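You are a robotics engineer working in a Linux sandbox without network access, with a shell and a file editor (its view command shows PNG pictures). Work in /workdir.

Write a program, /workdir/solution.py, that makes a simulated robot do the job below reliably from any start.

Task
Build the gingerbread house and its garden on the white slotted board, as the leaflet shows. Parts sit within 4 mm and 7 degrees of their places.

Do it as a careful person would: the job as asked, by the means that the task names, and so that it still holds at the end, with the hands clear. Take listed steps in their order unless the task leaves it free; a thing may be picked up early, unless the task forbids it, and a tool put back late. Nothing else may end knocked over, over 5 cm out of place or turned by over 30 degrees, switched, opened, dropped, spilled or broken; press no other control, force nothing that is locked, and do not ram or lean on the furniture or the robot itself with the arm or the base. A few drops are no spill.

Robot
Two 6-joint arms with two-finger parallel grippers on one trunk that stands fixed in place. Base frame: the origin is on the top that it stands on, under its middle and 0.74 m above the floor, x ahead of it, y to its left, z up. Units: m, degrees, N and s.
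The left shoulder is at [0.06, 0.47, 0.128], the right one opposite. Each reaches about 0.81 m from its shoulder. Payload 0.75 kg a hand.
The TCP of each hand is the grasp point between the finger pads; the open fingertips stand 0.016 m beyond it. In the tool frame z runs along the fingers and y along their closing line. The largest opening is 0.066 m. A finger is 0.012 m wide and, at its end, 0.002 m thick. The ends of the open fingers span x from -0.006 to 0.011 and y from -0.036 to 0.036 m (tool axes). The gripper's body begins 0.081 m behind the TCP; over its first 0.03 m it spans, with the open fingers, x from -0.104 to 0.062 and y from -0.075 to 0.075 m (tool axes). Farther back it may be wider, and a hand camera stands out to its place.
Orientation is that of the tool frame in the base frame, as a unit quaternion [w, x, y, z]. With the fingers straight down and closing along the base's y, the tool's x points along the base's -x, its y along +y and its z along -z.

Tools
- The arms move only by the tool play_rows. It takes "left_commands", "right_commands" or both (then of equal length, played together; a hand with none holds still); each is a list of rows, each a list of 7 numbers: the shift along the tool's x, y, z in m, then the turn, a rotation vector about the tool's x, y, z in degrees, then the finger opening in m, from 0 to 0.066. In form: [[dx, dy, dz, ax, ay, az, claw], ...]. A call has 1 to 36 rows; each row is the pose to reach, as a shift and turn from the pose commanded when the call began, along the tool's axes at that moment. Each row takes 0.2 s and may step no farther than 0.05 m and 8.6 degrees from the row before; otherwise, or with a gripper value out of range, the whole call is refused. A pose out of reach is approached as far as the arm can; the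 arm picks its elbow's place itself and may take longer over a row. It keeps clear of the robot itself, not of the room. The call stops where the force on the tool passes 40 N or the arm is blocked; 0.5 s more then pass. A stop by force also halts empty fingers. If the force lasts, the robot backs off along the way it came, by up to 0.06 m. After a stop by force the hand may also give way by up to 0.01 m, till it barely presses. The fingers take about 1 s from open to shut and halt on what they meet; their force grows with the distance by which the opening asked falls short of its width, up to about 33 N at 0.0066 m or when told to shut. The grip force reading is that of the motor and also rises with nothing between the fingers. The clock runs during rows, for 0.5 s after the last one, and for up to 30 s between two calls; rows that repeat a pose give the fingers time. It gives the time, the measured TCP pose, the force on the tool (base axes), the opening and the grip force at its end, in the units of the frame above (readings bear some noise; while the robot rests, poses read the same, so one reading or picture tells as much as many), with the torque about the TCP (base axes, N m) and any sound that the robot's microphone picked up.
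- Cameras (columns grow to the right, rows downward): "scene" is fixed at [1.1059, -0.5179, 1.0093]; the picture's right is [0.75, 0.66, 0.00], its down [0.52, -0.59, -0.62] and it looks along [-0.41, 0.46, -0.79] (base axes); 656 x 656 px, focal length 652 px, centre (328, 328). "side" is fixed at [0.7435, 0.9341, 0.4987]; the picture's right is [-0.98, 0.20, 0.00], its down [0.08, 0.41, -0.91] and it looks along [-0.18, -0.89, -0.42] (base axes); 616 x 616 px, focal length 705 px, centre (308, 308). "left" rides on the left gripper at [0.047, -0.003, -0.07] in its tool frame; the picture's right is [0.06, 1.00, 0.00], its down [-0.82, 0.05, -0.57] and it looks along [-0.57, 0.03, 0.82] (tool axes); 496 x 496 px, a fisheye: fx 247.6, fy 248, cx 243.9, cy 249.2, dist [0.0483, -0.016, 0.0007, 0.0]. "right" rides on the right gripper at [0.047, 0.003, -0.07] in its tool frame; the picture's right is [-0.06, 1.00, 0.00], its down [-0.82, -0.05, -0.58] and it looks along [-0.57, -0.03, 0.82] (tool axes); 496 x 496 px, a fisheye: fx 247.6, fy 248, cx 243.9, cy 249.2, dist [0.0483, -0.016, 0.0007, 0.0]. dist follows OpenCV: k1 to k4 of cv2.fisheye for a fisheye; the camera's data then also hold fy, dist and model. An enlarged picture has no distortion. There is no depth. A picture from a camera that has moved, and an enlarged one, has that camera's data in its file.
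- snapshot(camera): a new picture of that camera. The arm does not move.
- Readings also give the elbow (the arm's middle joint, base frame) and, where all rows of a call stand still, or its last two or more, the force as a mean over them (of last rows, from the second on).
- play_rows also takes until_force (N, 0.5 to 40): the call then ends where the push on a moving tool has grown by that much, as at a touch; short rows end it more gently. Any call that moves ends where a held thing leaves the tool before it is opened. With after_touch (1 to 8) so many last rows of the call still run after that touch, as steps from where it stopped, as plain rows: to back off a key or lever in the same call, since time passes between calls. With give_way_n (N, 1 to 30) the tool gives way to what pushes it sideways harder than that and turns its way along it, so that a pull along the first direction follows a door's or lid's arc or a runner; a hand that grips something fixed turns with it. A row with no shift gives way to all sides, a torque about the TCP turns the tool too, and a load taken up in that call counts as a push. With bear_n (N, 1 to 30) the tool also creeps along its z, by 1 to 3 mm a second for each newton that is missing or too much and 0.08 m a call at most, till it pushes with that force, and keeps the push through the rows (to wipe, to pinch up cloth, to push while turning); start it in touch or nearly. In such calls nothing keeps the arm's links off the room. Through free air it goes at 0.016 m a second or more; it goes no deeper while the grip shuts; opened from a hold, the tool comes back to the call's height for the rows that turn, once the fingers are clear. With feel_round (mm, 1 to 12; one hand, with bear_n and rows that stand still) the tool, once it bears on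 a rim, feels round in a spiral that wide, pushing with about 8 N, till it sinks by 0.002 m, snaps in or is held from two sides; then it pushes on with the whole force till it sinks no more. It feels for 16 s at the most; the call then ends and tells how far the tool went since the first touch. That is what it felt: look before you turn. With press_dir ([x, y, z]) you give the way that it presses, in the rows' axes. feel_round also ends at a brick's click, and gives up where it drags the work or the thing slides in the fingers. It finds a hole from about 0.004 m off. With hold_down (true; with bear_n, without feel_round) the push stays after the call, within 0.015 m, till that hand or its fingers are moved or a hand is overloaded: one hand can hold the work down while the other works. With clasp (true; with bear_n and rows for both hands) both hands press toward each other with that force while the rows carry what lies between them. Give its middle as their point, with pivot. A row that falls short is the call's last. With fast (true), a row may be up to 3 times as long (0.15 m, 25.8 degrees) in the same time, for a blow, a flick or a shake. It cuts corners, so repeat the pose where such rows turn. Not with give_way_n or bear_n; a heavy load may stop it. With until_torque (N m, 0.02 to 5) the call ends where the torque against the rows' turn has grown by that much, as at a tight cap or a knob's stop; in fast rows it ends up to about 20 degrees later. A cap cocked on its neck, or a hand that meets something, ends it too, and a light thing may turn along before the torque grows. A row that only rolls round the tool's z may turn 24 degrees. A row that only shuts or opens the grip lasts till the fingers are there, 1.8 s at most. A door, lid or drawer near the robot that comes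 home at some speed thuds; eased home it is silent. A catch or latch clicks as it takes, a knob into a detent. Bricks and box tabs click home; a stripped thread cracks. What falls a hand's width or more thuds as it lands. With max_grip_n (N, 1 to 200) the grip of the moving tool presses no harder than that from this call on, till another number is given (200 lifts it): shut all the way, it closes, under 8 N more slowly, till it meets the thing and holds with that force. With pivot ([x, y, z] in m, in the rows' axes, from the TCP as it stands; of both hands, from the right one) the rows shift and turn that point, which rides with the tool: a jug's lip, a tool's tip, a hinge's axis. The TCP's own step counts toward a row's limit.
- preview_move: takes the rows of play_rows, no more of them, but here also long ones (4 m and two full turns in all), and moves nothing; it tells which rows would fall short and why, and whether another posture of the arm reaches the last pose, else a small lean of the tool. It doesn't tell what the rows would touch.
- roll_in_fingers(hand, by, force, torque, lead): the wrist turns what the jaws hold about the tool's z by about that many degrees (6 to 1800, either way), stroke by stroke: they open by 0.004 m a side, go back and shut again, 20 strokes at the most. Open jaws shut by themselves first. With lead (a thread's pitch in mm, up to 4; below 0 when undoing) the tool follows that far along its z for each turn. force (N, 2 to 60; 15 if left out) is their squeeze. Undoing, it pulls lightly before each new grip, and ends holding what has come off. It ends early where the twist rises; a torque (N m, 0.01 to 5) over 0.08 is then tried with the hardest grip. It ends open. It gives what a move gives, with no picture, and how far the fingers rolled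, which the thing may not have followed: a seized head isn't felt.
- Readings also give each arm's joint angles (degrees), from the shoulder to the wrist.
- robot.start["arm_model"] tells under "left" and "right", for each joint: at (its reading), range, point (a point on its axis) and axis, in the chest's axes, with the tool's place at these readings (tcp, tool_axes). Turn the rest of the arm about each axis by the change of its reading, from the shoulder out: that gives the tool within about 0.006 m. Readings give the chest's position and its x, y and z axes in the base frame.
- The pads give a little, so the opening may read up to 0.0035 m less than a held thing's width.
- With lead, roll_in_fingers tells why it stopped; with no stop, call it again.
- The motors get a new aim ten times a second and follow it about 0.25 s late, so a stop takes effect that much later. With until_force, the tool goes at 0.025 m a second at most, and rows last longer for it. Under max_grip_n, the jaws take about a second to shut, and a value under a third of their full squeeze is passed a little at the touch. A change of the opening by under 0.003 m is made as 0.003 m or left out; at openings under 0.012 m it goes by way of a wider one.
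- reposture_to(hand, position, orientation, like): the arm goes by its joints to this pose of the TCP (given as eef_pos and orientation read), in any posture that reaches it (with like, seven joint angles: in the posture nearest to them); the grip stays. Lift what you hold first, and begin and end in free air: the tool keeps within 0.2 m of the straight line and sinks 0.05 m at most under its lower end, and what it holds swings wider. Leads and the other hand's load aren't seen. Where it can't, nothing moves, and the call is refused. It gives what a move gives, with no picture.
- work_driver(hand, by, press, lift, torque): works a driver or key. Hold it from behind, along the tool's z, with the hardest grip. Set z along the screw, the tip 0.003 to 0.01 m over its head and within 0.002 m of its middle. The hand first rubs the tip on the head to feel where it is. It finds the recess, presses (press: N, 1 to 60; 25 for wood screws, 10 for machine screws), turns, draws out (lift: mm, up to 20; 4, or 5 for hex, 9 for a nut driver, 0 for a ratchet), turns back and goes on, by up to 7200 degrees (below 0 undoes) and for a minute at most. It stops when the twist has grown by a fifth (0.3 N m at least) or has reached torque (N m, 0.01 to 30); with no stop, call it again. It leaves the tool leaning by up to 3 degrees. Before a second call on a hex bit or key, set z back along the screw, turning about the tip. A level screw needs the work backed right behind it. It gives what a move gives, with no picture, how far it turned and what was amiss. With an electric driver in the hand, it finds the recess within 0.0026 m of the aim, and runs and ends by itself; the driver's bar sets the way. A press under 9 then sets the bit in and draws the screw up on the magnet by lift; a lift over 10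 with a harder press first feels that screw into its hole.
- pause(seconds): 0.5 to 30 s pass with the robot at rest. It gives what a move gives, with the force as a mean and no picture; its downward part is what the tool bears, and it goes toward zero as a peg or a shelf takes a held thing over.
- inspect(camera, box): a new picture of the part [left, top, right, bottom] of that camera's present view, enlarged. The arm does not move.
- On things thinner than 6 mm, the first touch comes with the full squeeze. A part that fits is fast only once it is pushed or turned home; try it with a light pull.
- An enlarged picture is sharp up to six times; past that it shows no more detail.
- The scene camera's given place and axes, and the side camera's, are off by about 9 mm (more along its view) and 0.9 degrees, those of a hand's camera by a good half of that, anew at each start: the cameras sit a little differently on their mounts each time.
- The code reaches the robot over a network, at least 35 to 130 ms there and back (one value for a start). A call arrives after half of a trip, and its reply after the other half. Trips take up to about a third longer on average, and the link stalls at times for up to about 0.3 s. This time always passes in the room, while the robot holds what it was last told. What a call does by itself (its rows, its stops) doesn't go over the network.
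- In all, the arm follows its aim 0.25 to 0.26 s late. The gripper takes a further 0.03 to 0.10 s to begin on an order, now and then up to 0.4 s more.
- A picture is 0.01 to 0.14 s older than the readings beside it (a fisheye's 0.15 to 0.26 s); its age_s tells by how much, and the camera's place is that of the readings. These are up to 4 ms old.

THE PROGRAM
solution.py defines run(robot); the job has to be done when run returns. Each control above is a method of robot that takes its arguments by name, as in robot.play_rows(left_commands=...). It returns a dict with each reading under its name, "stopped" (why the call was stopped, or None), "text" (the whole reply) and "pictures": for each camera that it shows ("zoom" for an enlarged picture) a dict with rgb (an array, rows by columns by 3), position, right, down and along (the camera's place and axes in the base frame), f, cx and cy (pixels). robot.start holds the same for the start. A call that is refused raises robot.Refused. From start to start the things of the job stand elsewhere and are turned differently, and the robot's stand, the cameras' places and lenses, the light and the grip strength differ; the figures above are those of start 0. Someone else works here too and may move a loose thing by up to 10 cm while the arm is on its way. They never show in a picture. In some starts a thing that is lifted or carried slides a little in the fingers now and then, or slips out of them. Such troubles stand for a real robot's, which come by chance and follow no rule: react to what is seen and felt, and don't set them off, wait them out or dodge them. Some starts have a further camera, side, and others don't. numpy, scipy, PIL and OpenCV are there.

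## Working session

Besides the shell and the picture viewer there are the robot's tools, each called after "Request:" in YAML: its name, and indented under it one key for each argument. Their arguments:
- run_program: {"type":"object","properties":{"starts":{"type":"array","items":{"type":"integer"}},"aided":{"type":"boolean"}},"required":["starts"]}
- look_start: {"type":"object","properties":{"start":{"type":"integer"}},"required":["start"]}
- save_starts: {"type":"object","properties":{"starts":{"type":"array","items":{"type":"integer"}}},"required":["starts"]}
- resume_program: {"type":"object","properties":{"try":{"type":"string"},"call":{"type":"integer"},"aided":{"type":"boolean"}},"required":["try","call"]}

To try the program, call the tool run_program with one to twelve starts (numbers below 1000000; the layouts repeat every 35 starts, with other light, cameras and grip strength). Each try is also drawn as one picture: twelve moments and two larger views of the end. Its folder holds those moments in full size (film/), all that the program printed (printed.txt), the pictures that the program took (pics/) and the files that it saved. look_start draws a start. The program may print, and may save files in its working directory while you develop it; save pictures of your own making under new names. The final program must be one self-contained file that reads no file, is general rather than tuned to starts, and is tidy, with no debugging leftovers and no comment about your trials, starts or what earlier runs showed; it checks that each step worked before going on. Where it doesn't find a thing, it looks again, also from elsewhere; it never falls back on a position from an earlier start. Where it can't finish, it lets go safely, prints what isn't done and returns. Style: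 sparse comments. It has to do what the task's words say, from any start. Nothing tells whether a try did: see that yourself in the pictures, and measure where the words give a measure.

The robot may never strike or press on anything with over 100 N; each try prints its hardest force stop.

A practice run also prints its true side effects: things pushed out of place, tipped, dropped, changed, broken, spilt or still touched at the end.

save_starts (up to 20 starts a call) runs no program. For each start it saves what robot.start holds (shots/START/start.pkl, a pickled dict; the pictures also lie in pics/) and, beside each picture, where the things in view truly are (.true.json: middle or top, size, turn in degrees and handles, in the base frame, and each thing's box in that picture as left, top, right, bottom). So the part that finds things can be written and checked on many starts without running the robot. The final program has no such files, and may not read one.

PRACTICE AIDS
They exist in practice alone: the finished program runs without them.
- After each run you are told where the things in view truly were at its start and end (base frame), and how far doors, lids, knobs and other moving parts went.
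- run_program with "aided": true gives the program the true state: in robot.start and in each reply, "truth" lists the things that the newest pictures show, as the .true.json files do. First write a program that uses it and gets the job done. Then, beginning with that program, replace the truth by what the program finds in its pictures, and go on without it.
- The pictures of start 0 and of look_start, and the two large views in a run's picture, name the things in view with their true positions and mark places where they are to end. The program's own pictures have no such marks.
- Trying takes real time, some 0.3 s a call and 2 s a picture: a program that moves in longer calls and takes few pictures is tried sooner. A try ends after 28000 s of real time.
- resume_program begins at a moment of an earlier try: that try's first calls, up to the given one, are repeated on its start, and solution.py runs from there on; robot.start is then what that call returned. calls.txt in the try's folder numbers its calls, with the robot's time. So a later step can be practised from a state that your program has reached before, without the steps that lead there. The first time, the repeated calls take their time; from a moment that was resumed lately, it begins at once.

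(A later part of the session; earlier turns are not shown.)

Request:
run_program:
  starts: [272,314,278,247,248,249,250,251,252,253]

```text
start 272: the program ran to its end; ended at 1397 s after 735 calls; force stops 0; side effects: none; picture: runs/036_start272/film.png
truly, at the start (base frame, m): slotted house board middle [0.53, 0.04, 0.01], turned 90.0 degrees; gingerbread wall middle [0.5, -0.353, 0.041], turned 90.0 degrees; gingerbread wall middle [0.438, -0.177, 0.041], turned 90.0 degrees; gingerbread gable middle [0.498, -0.21, 0.056], turned 90.0 degrees; gingerbread gable middle [0.439, -0.32, 0.056], turned 90.0 degrees; chocolate door biscuit middle [0.558, -0.376, 0.034], turned 90.0 degrees; gingerbread roof middle [0.665, -0.396, 0.026], turned -140.0 degrees; gingerbread roof middle [0.657, -0.146, 0.026], turned -2.0 degrees; gingerbread ridge middle [0.556, -0.199, 0.026], turned 90.0 degrees; gingerbread chimney middle [0.373, -0.427, 0.012], turned 119.0 degrees; notched tree biscuit middle [0.398, 0.308, 0.047], turned 89.0 degrees; pointed tree biscuit middle [0.4, 0.418, 0.047], turned 89.0 degrees; gingerbread man middle [0.507, 0.362, 0.038], turned 89.0 degrees; snowman biscuit middle [0.508, 0.442, 0.037], turned 89.0 degrees; gingerbread fence middle [0.56, 0.279, 0.027], turned 89.0 degrees; gingerbread fence middle [0.561, 0.361, 0.027], turned 89.0 degrees
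truly, at the end (base frame, m): slotted house board middle [0.524, 0.039, 0.01], turned 91.0 degrees; gingerbread wall middle [0.49, -0.02, 0.042], turned -179.0 degrees; gingerbread wall middle [0.488, 0.057, 0.042], turned -179.0 degrees; gingerbread gable middle [0.444, 0.018, 0.057], turned 91.0 degrees; gingerbread gable middle [0.535, 0.02, 0.057], turned 91.0 degrees; chocolate door biscuit middle [0.546, 0.02, 0.035], turned -89.0 degrees; gingerbread roof middle [0.492, -0.019, 0.102], turned -179.0 degrees; gingerbread roof middle [0.489, 0.056, 0.102], turned 1.0 degrees; gingerbread ridge middle [0.49, 0.019, 0.113], turned -179.0 degrees; gingerbread chimney middle [0.49, 0.019, 0.138], turned 1.0 degrees; notched tree biscuit middle [0.467, 0.133, 0.048], turned 91.0 degrees; pointed tree biscuit middle [0.467, 0.133, 0.062], turned 1.0 degrees; gingerbread man middle [0.555, 0.092, 0.039], turned 91.0 degrees; snowman biscuit middle [0.543, 0.146, 0.038], turned 91.0 degrees; gingerbread fence middle [0.61, -0.049, 0.028], turned 91.0 degrees; gingerbread fence middle [0.607, 0.076, 0.028], turned 91.0 degrees
The house and its garden are built.

start 314: the program ran to its end; ended at 1272 s after 681 calls; force stops 0; side effects: none; picture: runs/036_start314/film.png
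truly, at the start (base frame, m): slotted house board middle [0.507, 0.045, 0.01], turned 90.0 degrees; gingerbread wall middle [0.43, -0.353, 0.041], turned 90.0 degrees; gingerbread wall middle [0.37, -0.177, 0.041], turned 90.0 degrees; gingerbread gable middle [0.43, -0.21, 0.056], turned 90.0 degrees; gingerbread gable middle [0.37, -0.32, 0.056], turned 90.0 degrees; chocolate door biscuit middle [0.488, -0.377, 0.034], turned 90.0 degrees; gingerbread roof middle [0.624, -0.346, 0.021], turned 88.0 degrees; gingerbread roof middle [0.57, -0.175, 0.026], turned -90.0 degrees; gingerbread ridge middle [0.488, -0.2, 0.026], turned 90.0 degrees; gingerbread chimney middle [0.5, -0.334, 0.031], turned 17.0 degrees; notched tree biscuit middle [0.389, 0.311, 0.047], turned 89.0 degrees; pointed tree biscuit middle [0.392, 0.421, 0.047], turned 89.0 degrees; gingerbread man middle [0.498, 0.363, 0.038], turned 89.0 degrees; snowman biscuit middle [0.5, 0.443, 0.037], turned 89.0 degrees; gingerbread fence middle [0.55, 0.28, 0.027], turned 89.0 degrees; gingerbread fence middle [0.552, 0.362, 0.027], turned 89.0 degrees
truly, at the end (base frame, m): slotted house board middle [0.496, 0.044, 0.01], turned 85.0 degrees; gingerbread wall middle [0.456, -0.011, 0.042], turned 175.0 degrees; gingerbread wall middle [0.463, 0.066, 0.042], turned 175.0 degrees; gingerbread gable middle [0.415, 0.031, 0.057], turned 85.0 degrees; gingerbread gable middle [0.505, 0.023, 0.057], turned 85.0 degrees; chocolate door biscuit middle [0.517, 0.022, 0.035], turned -95.0 degrees; gingerbread roof middle [0.457, -0.01, 0.102], turned 175.0 degrees; gingerbread roof middle [0.464, 0.065, 0.102], turned -5.0 degrees; gingerbread ridge middle [0.46, 0.028, 0.113], turned 175.0 degrees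; gingerbread chimney middle [0.46, 0.028, 0.138], turned -6.0 degrees; notched tree biscuit middle [0.45, 0.143, 0.048], turned 85.0 degrees; pointed tree biscuit middle [0.45, 0.144, 0.062], turned -5.0 degrees; gingerbread man middle [0.533, 0.093, 0.039], turned 85.0 degrees; snowman biscuit middle [0.527, 0.148, 0.038], turned 85.0 degrees; gingerbread fence middle [0.572, -0.053, 0.028], turned 85.0 degrees; gingerbread fence middle [0.583, 0.071, 0.028], turned 85.0 degrees
The house and its garden are built.

start 278: the program ran to its end; ended at 1376 s after 683 calls; force stops 0; side effects: none; picture: runs/036_start278/film.png
truly, at the start (base frame, m): slotted house board middle [0.516, 0.064, 0.01], turned 3.0 degrees; gingerbread wall middle [0.475, -0.364, 0.041], turned 88.0 degrees; gingerbread wall middle [0.423, -0.185, 0.041], turned 88.0 degrees; gingerbread gable middle [0.481, -0.221, 0.056], turned 88.0 degrees; gingerbread gable middle [0.417, -0.328, 0.056], turned 88.0 degrees; chocolate door biscuit middle [0.532, -0.39, 0.034], turned 88.0 degrees; gingerbread roof middle [0.637, -0.367, 0.026], turned -2.0 degrees; gingerbread roof middle [0.647, -0.149, 0.026], turned -121.0 degrees; gingerbread ridge middle [0.54, -0.213, 0.026], turned 88.0 degrees; gingerbread chimney middle [0.535, -0.325, 0.031], turned 88.0 degrees; notched tree biscuit middle [0.45, 0.303, 0.047], turned 81.0 degrees; pointed tree biscuit middle [0.466, 0.411, 0.047], turned 81.0 degrees; gingerbread man middle [0.564, 0.341, 0.038], turned 81.0 degrees; snowman biscuit middle [0.576, 0.42, 0.037], turned 81.0 degrees; gingerbread fence middle [0.606, 0.252, 0.027], turned 81.0 degrees; gingerbread fence middle [0.618, 0.333, 0.027], turned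 81.0 degrees
truly, at the end (base frame, m): slotted house board middle [0.502, 0.064, 0.01], turned 5.0 degrees; gingerbread wall middle [0.44, 0.094, 0.042], turned 95.0 degrees; gingerbread wall middle [0.518, 0.101, 0.042], turned -85.0 degrees; gingerbread gable middle [0.475, 0.142, 0.057], turned -175.0 degrees; gingerbread gable middle [0.483, 0.052, 0.057], turned -175.0 degrees; chocolate door biscuit middle [0.484, 0.04, 0.035], turned 5.0 degrees; gingerbread roof middle [0.516, 0.101, 0.102], turned 95.0 degrees; gingerbread roof middle [0.441, 0.095, 0.102], turned 95.0 degrees; gingerbread ridge middle [0.479, 0.097, 0.113], turned -85.0 degrees; gingerbread chimney middle [0.479, 0.096, 0.138], turned -84.0 degrees; notched tree biscuit middle [0.592, 0.128, 0.048], turned 5.0 degrees; pointed tree biscuit middle [0.592, 0.128, 0.062], turned 96.0 degrees; gingerbread man middle [0.557, 0.037, 0.039], turned 6.0 degrees; snowman biscuit middle [0.61, 0.052, 0.038], turned 5.0 degrees; gingerbread fence middle [0.419, -0.027, 0.028], turned 5.0 degrees; gingerbread fence middle [0.544, -0.016, 0.028], turned 6.0 degrees
The house and its garden are built.

start 247: the program ran to its end; ended at 1277 s after 659 calls; force stops 0; side effects: none; picture: runs/036_start247/film.png
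truly, at the start (base frame, m): slotted house board middle [0.48, -0.029, 0.01], turned 94.0 degrees; gingerbread wall middle [0.478, -0.421, 0.041], turned 92.0 degrees; gingerbread wall middle [0.411, -0.248, 0.041], turned 92.0 degrees; gingerbread gable middle [0.472, -0.278, 0.056], turned 92.0 degrees; gingerbread gable middle [0.417, -0.391, 0.056], turned 92.0 degrees; chocolate door biscuit middle [0.537, -0.443, 0.034], turned 92.0 degrees; gingerbread roof middle [0.637, -0.466, 0.026], turned -75.0 degrees; gingerbread roof middle [0.627, -0.221, 0.026], turned 3.0 degrees; gingerbread ridge middle [0.53, -0.266, 0.026], turned 92.0 degrees; gingerbread chimney middle [0.533, -0.36, 0.031], turned 51.0 degrees; notched tree biscuit middle [0.44, 0.225, 0.047], turned 90.0 degrees; pointed tree biscuit middle [0.44, 0.335, 0.047], turned 90.0 degrees; gingerbread man middle [0.548, 0.28, 0.038], turned 90.0 degrees; snowman biscuit middle [0.548, 0.36, 0.037], turned 90.0 degrees; gingerbread fence middle [0.602, 0.198, 0.027], turned 90.0 degrees; gingerbread fence middle [0.602, 0.28, 0.027], turned 90.0 degrees
truly, at the end (base frame, m): slotted house board middle [0.478, -0.026, 0.01], turned 89.0 degrees; gingerbread wall middle [0.442, -0.084, 0.042], turned 179.0 degrees; gingerbread wall middle [0.443, -0.007, 0.042], turned 179.0 degrees; gingerbread gable middle [0.397, -0.045, 0.057], turned 89.0 degrees; gingerbread gable middle [0.488, -0.046, 0.057], turned 89.0 degrees; chocolate door biscuit middle [0.5, -0.046, 0.035], turned -90.0 degrees; gingerbread roof middle [0.442, -0.083, 0.102], turned -1.0 degrees; gingerbread roof middle [0.444, -0.008, 0.102], turned -1.0 degrees; gingerbread ridge middle [0.443, -0.045, 0.113], turned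 179.0 degrees; gingerbread chimney middle [0.443, -0.045, 0.138], turned 179.0 degrees; notched tree biscuit middle [0.424, 0.07, 0.048], turned 89.0 degrees; pointed tree biscuit middle [0.424, 0.069, 0.062], turned -1.0 degrees; gingerbread man middle [0.511, 0.026, 0.039], turned 89.0 degrees; snowman biscuit middle [0.5, 0.08, 0.038], turned 89.0 degrees; gingerbread fence middle [0.562, 0.008, 0.028], turned 89.0 degrees; gingerbread fence middle [0.563, 0.071, 0.028], turned 89.0 degrees
The house and its garden are built.

start 248: the program ran to its end; ended at 1262 s after 665 calls; force stops 0; side effects: none; picture: runs/036_start248/film.png
truly, at the start (base frame, m): slotted house board middle [0.515, -0.019, 0.01], turned 92.0 degrees; gingerbread wall middle [0.47, -0.424, 0.041], turned 94.0 degrees; gingerbread wall middle [0.398, -0.252, 0.041], turned 94.0 degrees; gingerbread gable middle [0.46, -0.281, 0.056], turned 94.0 degrees; gingerbread gable middle [0.408, -0.395, 0.056], turned 94.0 degrees; chocolate door biscuit middle [0.529, -0.444, 0.034], turned 94.0 degrees; gingerbread roof middle [0.635, -0.413, 0.026], turned -94.0 degrees; gingerbread roof middle [0.627, -0.256, 0.026], turned -46.0 degrees; gingerbread ridge middle [0.517, -0.267, 0.026], turned 94.0 degrees; gingerbread chimney middle [0.503, -0.39, 0.031], turned 126.0 degrees; notched tree biscuit middle [0.422, 0.24, 0.047], turned 89.0 degrees; pointed tree biscuit middle [0.424, 0.35, 0.047], turned 89.0 degrees; gingerbread man middle [0.531, 0.294, 0.038], turned 89.0 degrees; snowman biscuit middle [0.532, 0.374, 0.037], turned 89.0 degrees; gingerbread fence middle [0.584, 0.211, 0.027], turned 89.0 degrees; gingerbread fence middle [0.585, 0.293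, 0.027], turned 89.0 degrees
truly, at the end (base frame, m): slotted house board middle [0.508, -0.02, 0.01], turned 90.0 degrees; gingerbread wall middle [0.473, -0.079, 0.042], turned 180.0 degrees; gingerbread wall middle [0.473, -0.001, 0.042], turned -180.0 degrees; gingerbread gable middle [0.428, -0.04, 0.057], turned 90.0 degrees; gingerbread gable middle [0.518, -0.04, 0.057], turned 90.0 degrees; chocolate door biscuit middle [0.531, -0.04, 0.035], turned -90.0 degrees; gingerbread roof middle [0.472, -0.077, 0.102], turned -180.0 degrees; gingerbread roof middle [0.473, -0.002, 0.102], turned 0.0 degrees; gingerbread ridge middle [0.473, -0.04, 0.113], turned -180.0 degrees; gingerbread chimney middle [0.473, -0.04, 0.138], turned 0.0 degrees; notched tree biscuit middle [0.453, 0.075, 0.048], turned 90.0 degrees; pointed tree biscuit middle [0.454, 0.075, 0.062], turned 1.0 degrees; gingerbread man middle [0.54, 0.032, 0.039], turned 90.0 degrees; snowman biscuit middle [0.53, 0.086, 0.038], turned 90.0 degrees; gingerbread fence middle [0.592, 0.015, 0.028], turned 90.0 degrees; gingerbread fence middle [0.592, 0.078, 0.028], turned 90.0 degrees
The house and its garden are built.

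start 249: the program ran to its end; ended at 1362 s after 700 calls; force stops 0; side effects: none; picture: runs/036_start249/film.png
truly, at the start (base frame, m): slotted house board middle [0.46, -0.023, 0.01], turned 87.0 degrees; gingerbread wall middle [0.467, -0.421, 0.041], turned 83.0 degrees; gingerbread wall middle [0.428, -0.239, 0.041], turned 83.0 degrees; gingerbread gable middle [0.484, -0.279, 0.056], turned 83.0 degrees; gingerbread gable middle [0.411, -0.381, 0.056], turned 83.0 degrees; chocolate door biscuit middle [0.521, -0.452, 0.034], turned 83.0 degrees; gingerbread roof middle [0.619, -0.423, 0.026], turned 158.0 degrees; gingerbread roof middle [0.666, -0.265, 0.025], turned -13.0 degrees; gingerbread ridge middle [0.543, -0.276, 0.026], turned 83.0 degrees; gingerbread chimney middle [0.612, -0.331, 0.031], turned -86.0 degrees; notched tree biscuit middle [0.44, 0.225, 0.047], turned 90.0 degrees; pointed tree biscuit middle [0.44, 0.335, 0.047], turned 90.0 degrees; gingerbread man middle [0.548, 0.28, 0.038], turned 90.0 degrees; snowman biscuit middle [0.548, 0.36, 0.037], turned 90.0 degrees; gingerbread fence middle [0.602, 0.198, 0.027], turned 90.0 degrees; gingerbread fence middle [0.602, 0.28, 0.027], turned 90.0 degrees
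truly, at the end (base frame, m): slotted house board middle [0.456, -0.023, 0.01], turned 90.0 degrees; gingerbread wall middle [0.421, -0.082, 0.042], turned -179.0 degrees; gingerbread wall middle [0.42, -0.004, 0.042], turned -179.0 degrees; gingerbread gable middle [0.375, -0.043, 0.057], turned 91.0 degrees; gingerbread gable middle [0.466, -0.042, 0.057], turned 91.0 degrees; chocolate door biscuit middle [0.478, -0.043, 0.035], turned -90.0 degrees; gingerbread roof middle [0.421, -0.005, 0.102], turned -179.0 degrees; gingerbread roof middle [0.421, -0.08, 0.102], turned 1.0 degrees; gingerbread ridge middle [0.421, -0.042, 0.113], turned -179.0 degrees; gingerbread chimney middle [0.422, -0.042, 0.138], turned 1.0 degrees; notched tree biscuit middle [0.4, 0.072, 0.048], turned -90.0 degrees; pointed tree biscuit middle [0.4, 0.072, 0.062], turned 0.0 degrees; gingerbread man middle [0.488, 0.029, 0.039], turned 90.0 degrees; snowman biscuit middle [0.477, 0.083, 0.038], turned 90.0 degrees; gingerbread fence middle [0.54, -0.112, 0.028], turned 90.0 degrees; gingerbread fence middle [0.54, 0.013, 0.028], turned 90.0 degrees
The house and its garden are built.

start 250: the program ran to its end; ended at 1457 s after 757 calls; force stops 0; side effects: none; picture: runs/036_start250/film.png
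truly, at the start (base frame, m): slotted house board middle [0.53, 0.04, 0.01], turned 90.0 degrees; gingerbread wall middle [0.476, -0.359, 0.041], turned 95.0 degrees; gingerbread wall middle [0.401, -0.189, 0.041], turned 95.0 degrees; gingerbread gable middle [0.463, -0.217, 0.056], turned 95.0 degrees; gingerbread gable middle [0.413, -0.332, 0.056], turned 95.0 degrees; chocolate door biscuit middle [0.536, -0.378, 0.034], turned 95.0 degrees; gingerbread roof middle [0.647, -0.414, 0.023], turned 71.0 degrees; gingerbread roof middle [0.593, -0.187, 0.026], turned 95.0 degrees; gingerbread ridge middle [0.52, -0.202, 0.026], turned 95.0 degrees; gingerbread chimney middle [0.599, -0.284, 0.031], turned 32.0 degrees; notched tree biscuit middle [0.44, 0.275, 0.047], turned 90.0 degrees; pointed tree biscuit middle [0.44, 0.385, 0.047], turned 90.0 degrees; gingerbread man middle [0.548, 0.33, 0.038], turned 90.0 degrees; snowman biscuit middle [0.548, 0.41, 0.037], turned 90.0 degrees; gingerbread fence middle [0.602, 0.248, 0.027], turned 90.0 degrees; gingerbread fence middle [0.602, 0.33, 0.027], turned 90.0 degrees
truly, at the end (base frame, m): slotted house board middle [0.516, 0.035, 0.01], turned 87.0 degrees; gingerbread wall middle [0.478, -0.022, 0.042], turned 178.0 degrees; gingerbread wall middle [0.482, 0.056, 0.042], turned 178.0 degrees; gingerbread gable middle [0.435, 0.018, 0.057], turned 88.0 degrees; gingerbread gable middle [0.525, 0.015, 0.057], turned 88.0 degrees; chocolate door biscuit middle [0.538, 0.014, 0.035], turned -93.0 degrees; gingerbread roof middle [0.483, 0.054, 0.102], turned 178.0 degrees; gingerbread roof middle [0.48, -0.021, 0.102], turned 178.0 degrees; gingerbread ridge middle [0.481, 0.017, 0.113], turned 177.0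 degrees; gingerbread chimney middle [0.481, 0.017, 0.138], turned 178.0 degrees; notched tree biscuit middle [0.465, 0.132, 0.048], turned -92.0 degrees; pointed tree biscuit middle [0.466, 0.132, 0.062], turned -1.0 degrees; gingerbread man middle [0.551, 0.085, 0.039], turned 87.0 degrees; snowman biscuit middle [0.542, 0.14, 0.038], turned 87.0 degrees; gingerbread fence middle [0.596, -0.059, 0.028], turned 87.0 degrees; gingerbread fence middle [0.602, 0.066, 0.028], turned 88.0 degrees
The house and its garden are built.

start 251: the program ran to its end; ended at 1374 s after 742 calls; force stops 0; side effects: none; picture: runs/036_start251/film.png
truly, at the start (base frame, m): slotted house board middle [0.521, -0.018, 0.01], turned 90.0 degrees; gingerbread wall middle [0.48, -0.403, 0.041], turned 90.0 degrees; gingerbread wall middle [0.42, -0.227, 0.041], turned 90.0 degrees; gingerbread gable middle [0.48, -0.26, 0.056], turned 90.0 degrees; gingerbread gable middle [0.42, -0.37, 0.056], turned 90.0 degrees; chocolate door biscuit middle [0.538, -0.427, 0.034], turned 90.0 degrees; gingerbread roof middle [0.637, -0.424, 0.026], turned -149.0 degrees; gingerbread roof middle [0.618, -0.206, 0.026], turned -178.0 degrees; gingerbread ridge middle [0.538, -0.25, 0.026], turned 90.0 degrees; gingerbread chimney middle [0.538, -0.362, 0.031], turned 90.0 degrees; notched tree biscuit middle [0.457, 0.234, 0.047], turned 82.0 degrees; pointed tree biscuit middle [0.471, 0.343, 0.047], turned 82.0 degrees; gingerbread man middle [0.571, 0.274, 0.038], turned 82.0 degrees; snowman biscuit middle [0.582, 0.353, 0.037], turned 82.0 degrees; gingerbread fence middle [0.614, 0.186, 0.027], turned 82.0 degrees; gingerbread fence middle [0.625, 0.267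, 0.027], turned 82.0 degrees
truly, at the end (base frame, m): slotted house board middle [0.52, -0.016, 0.01], turned 87.0 degrees; gingerbread wall middle [0.481, -0.072, 0.042], turned 177.0 degrees; gingerbread wall middle [0.486, 0.005, 0.042], turned 177.0 degrees; gingerbread gable middle [0.439, -0.031, 0.057], turned 87.0 degrees; gingerbread gable middle [0.529, -0.036, 0.057], turned 87.0 degrees; chocolate door biscuit middle [0.541, -0.037, 0.035], turned -93.0 degrees; gingerbread roof middle [0.482, -0.071, 0.102], turned -3.0 degrees; gingerbread roof middle [0.487, 0.004, 0.102], turned 177.0 degrees; gingerbread ridge middle [0.484, -0.034, 0.113], turned 177.0 degrees; gingerbread chimney middle [0.484, -0.034, 0.138], turned 177.0 degrees; notched tree biscuit middle [0.471, 0.082, 0.048], turned 87.0 degrees; pointed tree biscuit middle [0.471, 0.081, 0.062], turned -4.0 degrees; gingerbread man middle [0.555, 0.035, 0.039], turned 87.0 degrees; snowman biscuit middle [0.548, 0.089, 0.038], turned 87.0 degrees; gingerbread fence middle [0.606, 0.014, 0.028], turned 87.0 degrees; gingerbread fence middle [0.61, 0.077, 0.028], turned 87.0 degrees
The house and its garden are built.

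start 252: the program ran to its end; ended at 1449 s after 739 calls; force stops 0; side effects: none; picture: runs/036_start252/film.png
truly, at the start (base frame, m): slotted house board middle [0.524, 0.043, 0.01], turned -8.0 degrees; gingerbread wall middle [0.489, -0.357, 0.041], turned 91.0 degrees; gingerbread wall middle [0.425, -0.182, 0.041], turned 91.0 degrees; gingerbread gable middle [0.486, -0.214, 0.056], turned 91.0 degrees; gingerbread gable middle [0.428, -0.325, 0.056], turned 91.0 degrees; chocolate door biscuit middle [0.547, -0.38, 0.034], turned 91.0 degrees; gingerbread roof middle [0.672, -0.327, 0.024], turned 104.0 degrees; gingerbread roof middle [0.648, -0.157, 0.026], turned -17.0 degrees; gingerbread ridge middle [0.544, -0.203, 0.026], turned 91.0 degrees; gingerbread chimney middle [0.55, -0.327, 0.031], turned -96.0 degrees; notched tree biscuit middle [0.398, 0.33, 0.047], turned 80.0 degrees; pointed tree biscuit middle [0.418, 0.439, 0.047], turned 80.0 degrees; gingerbread man middle [0.514, 0.365, 0.038], turned 80.0 degrees; snowman biscuit middle [0.529, 0.444, 0.037], turned 80.0 degrees; gingerbread fence middle [0.552, 0.274, 0.027], turned 80.0 degrees; gingerbread fence middle [0.567, 0.355, 0.027], turned 80.0 degrees
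truly, at the end (base frame, m): slotted house board middle [0.498, 0.043, 0.01], turned 3.0 degrees; gingerbread wall middle [0.438, 0.076, 0.042], turned -87.0 degrees; gingerbread wall middle [0.516, 0.079, 0.042], turned -88.0 degrees; gingerbread gable middle [0.475, 0.123, 0.057], turned 3.0 degrees; gingerbread gable middle [0.479, 0.033, 0.057], turned -178.0 degrees; chocolate door biscuit middle [0.48, 0.02, 0.035], turned 3.0 degrees; gingerbread roof middle [0.44, 0.077, 0.102], turned -87.0 degrees; gingerbread roof middle [0.515, 0.079, 0.102], turned 93.0 degrees; gingerbread ridge middle [0.478, 0.078, 0.113], turned -87.0 degrees; gingerbread chimney middle [0.478, 0.077, 0.138], turned 91.0 degrees; notched tree biscuit middle [0.591, 0.103, 0.048], turned -177.0 degrees; pointed tree biscuit middle [0.591, 0.103, 0.062], turned 93.0 degrees; gingerbread man middle [0.552, 0.014, 0.039], turned 3.0 degrees; snowman biscuit middle [0.606, 0.027, 0.038], turned 3.0 degrees; gingerbread fence middle [0.412, -0.044, 0.028], turned 3.0 degrees; gingerbread fence middle [0.537, -0.039, 0.028], turned 3.0 degrees
The house and its garden are built.

start 253: the program ran to its end; ended at 1302 s after 667 calls; force stops 0; side effects: none; picture: runs/036_start253/film.png
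truly, at the start (base frame, m): slotted house board middle [0.465, -0.005, 0.01], turned 90.0 degrees; gingerbread wall middle [0.432, -0.414, 0.041], turned 92.0 degrees; gingerbread wall middle [0.366, -0.24, 0.041], turned 92.0 degrees; gingerbread gable middle [0.427, -0.271, 0.056], turned 92.0 degrees; gingerbread gable middle [0.371, -0.383, 0.056], turned 92.0 degrees; chocolate door biscuit middle [0.49, -0.436, 0.034], turned 92.0 degrees; gingerbread roof middle [0.603, -0.454, 0.026], turned -172.0 degrees; gingerbread roof middle [0.577, -0.238, 0.026], turned -137.0 degrees; gingerbread ridge middle [0.485, -0.259, 0.026], turned 92.0 degrees; gingerbread chimney middle [0.491, -0.385, 0.031], turned 101.0 degrees; notched tree biscuit middle [0.416, 0.221, 0.047], turned 91.0 degrees; pointed tree biscuit middle [0.415, 0.331, 0.047], turned 91.0 degrees; gingerbread man middle [0.523, 0.277, 0.038], turned 91.0 degrees; snowman biscuit middle [0.522, 0.357, 0.037], turned 91.0 degrees; gingerbread fence middle [0.578, 0.196, 0.027], turned 91.0 degrees; gingerbread fence middle [0.577, 0.278, 0.027], turned 91.0 degrees
truly, at the end (base frame, m): slotted house board middle [0.459, -0.009, 0.01], turned 86.0 degrees; gingerbread wall middle [0.42, -0.065, 0.042], turned 177.0 degrees; gingerbread wall middle [0.425, 0.012, 0.042], turned 177.0 degrees; gingerbread gable middle [0.377, -0.024, 0.057], turned 86.0 degrees; gingerbread gable middle [0.468, -0.029, 0.057], turned 87.0 degrees; chocolate door biscuit middle [0.48, -0.03, 0.035], turned -94.0 degrees; gingerbread roof middle [0.423, 0.011, 0.102], turned 177.0 degrees; gingerbread roof middle [0.42, -0.064, 0.102], turned -3.0 degrees; gingerbread ridge middle [0.423, -0.027, 0.113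], turned 177.0 degrees; gingerbread chimney middle [0.423, -0.027, 0.138], turned 177.0 degrees; notched tree biscuit middle [0.41, 0.09, 0.048], turned 86.0 degrees; pointed tree biscuit middle [0.41, 0.09, 0.062], turned -4.0 degrees; gingerbread man middle [0.494, 0.041, 0.039], turned 86.0 degrees; snowman biscuit middle [0.487, 0.096, 0.038], turned 86.0 degrees; gingerbread fence middle [0.537, -0.104, 0.028], turned 86.0 degrees; gingerbread fence middle [0.545, 0.021, 0.028], turned 86.0 degrees
The house and its garden are built.
```

```bash
cd /workdir && cp solution.py final_036.py && ls runs/036_start272 runs/036_start272/film && ls runs/036_start272/pics | tail -5; cat endv.py; cat runs/036_start*/printed.txt
```

```text
runs/036_start272:
calls.txt
film
film.png
pics
printed.txt
solution.py

runs/036_start272/film:
00_0s.png
01_59s.png
02_127s.png
03_206s.png
04_302s.png
05_448s.png
06_697s.png
07_786s.png
08_943s.png
09_1172s.png
10_1332s.png
11_1397s.png
781_zoom.png
782_zoom.json
782_zoom.png
783_zoom.json
783_zoom.png
# endv.py RUN... : the last hand views and board zoom of each run, cropped round the board
from dev import *
ims=[]; S=int(os.environ.get('S',400))
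for run in sys.argv[1:]:
    n=max(int(f[-7:-4]) for f in glob.glob(f'runs/{run}/rec*.pkl'))
    for m in range(n,n-12,-1):
        V,B,A,d=rec(run,m)
        if len(V)>=5: break
    c=apply([b for b in B if b.kind=='board'][0].T,(0,-10,40))
    for v in [v for v in V if v.dist is not None][:2]+[V[-1]]:
        u=v.project(c); h=330/2*v.f[0]/norm(c-v.camera.T[:3,3]); k=S/2/h
        M=np.array([[k,0,S/2-k*u[0]],[0,k,S/2-k*u[1]]]); im=cv2.warpAffine(v.rgb[...,::-1].astype(np.uint8),M,(S,S),flags=cv2.INTER_CUBIC)
        cv2.putText(im,run[-3:],(6,24),0,.8,(0,255,255),2); ims.append(im)
cv2.imwrite('v/a.png',np.vstack([np.hstack(ims[i:i+3]) for i in range(0,len(ims),3)]))
The house and its garden are built.
The house and its garden are built.
The house and its garden are built.
The house and its garden are built.
The house and its garden are built.
The house and its garden are built.
The house and its garden are built.
The house and its garden are built.
The house and its garden are built.
The house and its garden are built.
```

View /workdir/runs/036_start272/film.png

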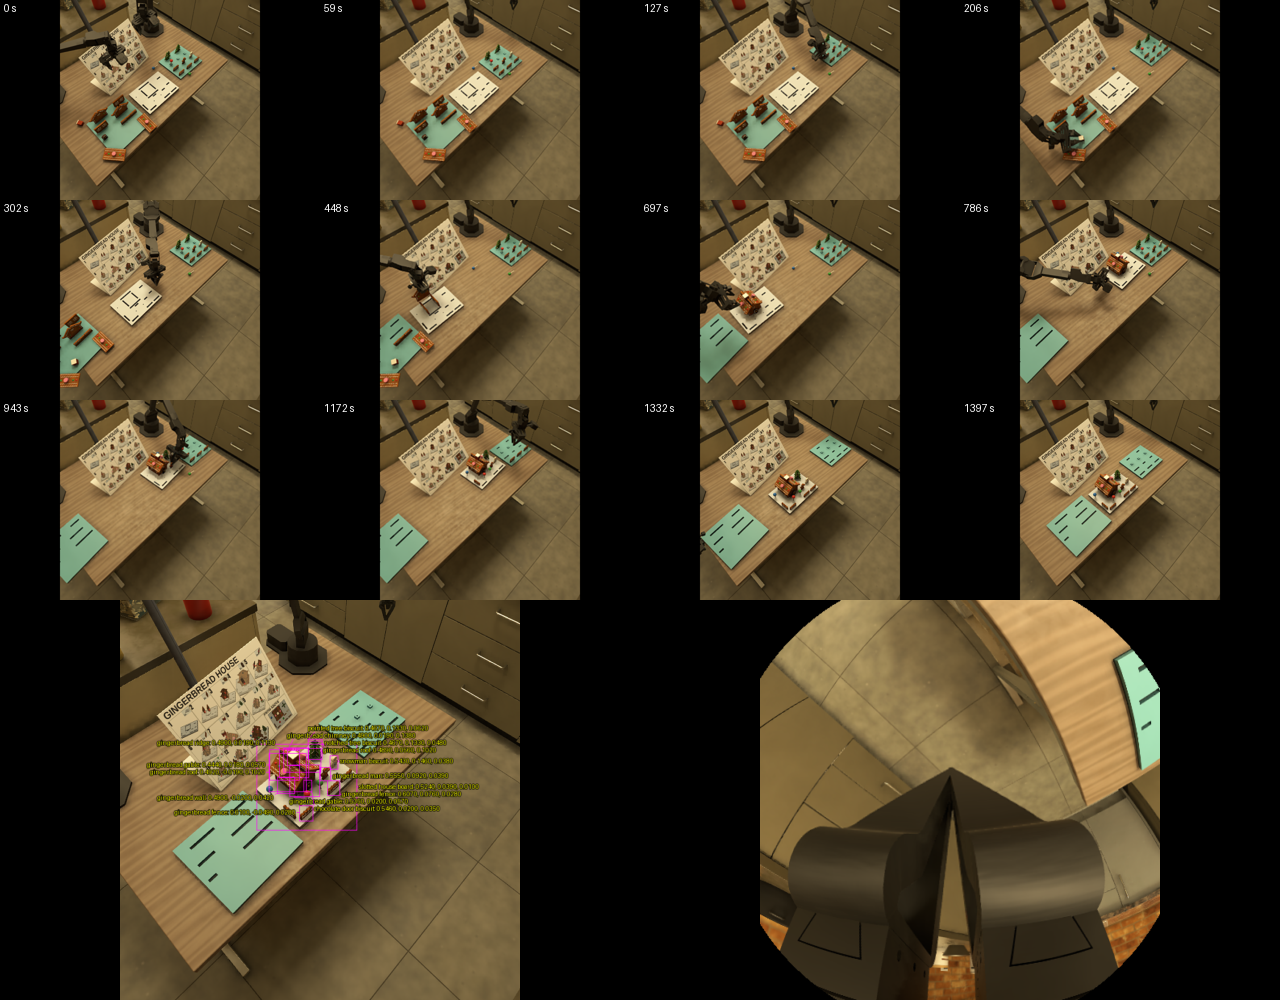

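```bash
cd /workdir && cat > endf.py <<'E'
# endf.py RUN... : the last zoom that shows the board, for final builds
import sys,glob,json,cv2,numpy as np,os
ims=[]; S=int(os.environ.get('S',500)); K=int(os.environ.get('K',1))
for run in sys.argv[1:]:
    fs=sorted(glob.glob(f'runs/{run}/pics/*_zoom.png'),key=lambda f:int(os.path.basename(f).split('_')[0]))
    im=cv2.imread(fs[-K]); print(run,fs[-K],im.shape)
    im=cv2.resize(im,(S,S),interpolation=cv2.INTER_AREA); cv2.putText(im,run[-3:],(6,24),0,.8,(0,255,255),2); ims.append(im)
C=int(os.environ.get('C',3))
while len(ims)%C: ims.append(ims[0]*0)
cv2.imwrite('v/a.png',np.vstack([np.hstack(ims[i:i+C]) for i in range(0,len(ims),C)]))
E
ls runs/036_start272/pics | sort -n | tail -24; S=400 C=4 python3 endf.py $(cd runs; ls -d 036_*)
```

```text
758_right.json
758_right.png
759_scene.json
759_scene.png
763_left.json
763_left.png
771_left.json
771_left.png
772_scene.json
772_scene.png
775_left.json
775_left.png
777_left.json
777_left.png
779_scene.json
779_scene.png
780_zoom.json
780_zoom.png
781_zoom.json
781_zoom.png
782_zoom.json
782_zoom.png
783_zoom.json
783_zoom.png
036_start247 runs/036_start247/pics/709_zoom.png (656, 656, 3)
036_start248 runs/036_start248/pics/715_zoom.png (656, 656, 3)
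036_start249 runs/036_start249/pics/747_zoom.png (656, 656, 3)
036_start250 runs/036_start250/pics/806_zoom.png (656, 656, 3)
036_start251 runs/036_start251/pics/787_zoom.png (656, 656, 3)
036_start252 runs/036_start252/pics/789_zoom.png (656, 656, 3)
036_start253 runs/036_start253/pics/715_zoom.png (656, 656, 3)
036_start272 runs/036_start272/pics/783_zoom.png (656, 656, 3)
036_start278 runs/036_start278/pics/729_zoom.png (656, 656, 3)
036_start314 runs/036_start314/pics/730_zoom.png (656, 656, 3)
```

View /workdir/v/a.png

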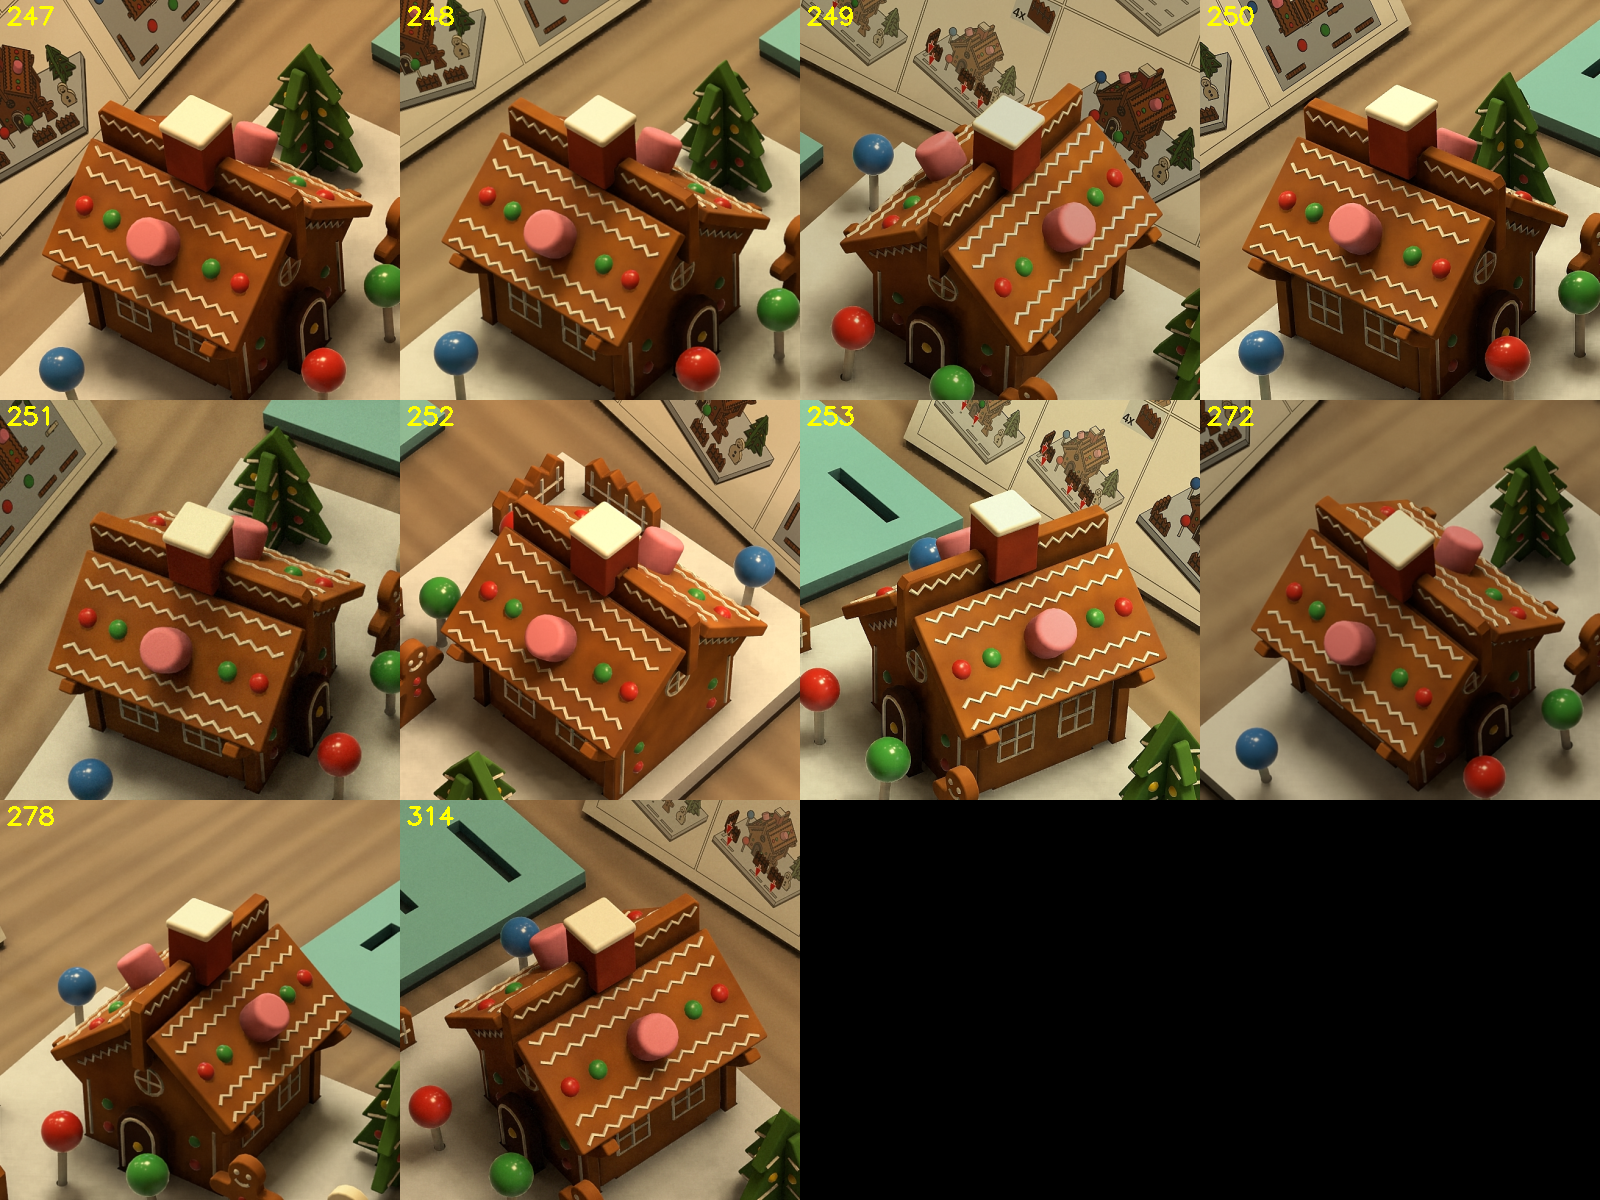

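```bash
cd /workdir && K=2 S=480 C=4 python3 endf.py $(cd runs; ls -d 036_*) >/dev/null
```

```text
(no output)
```

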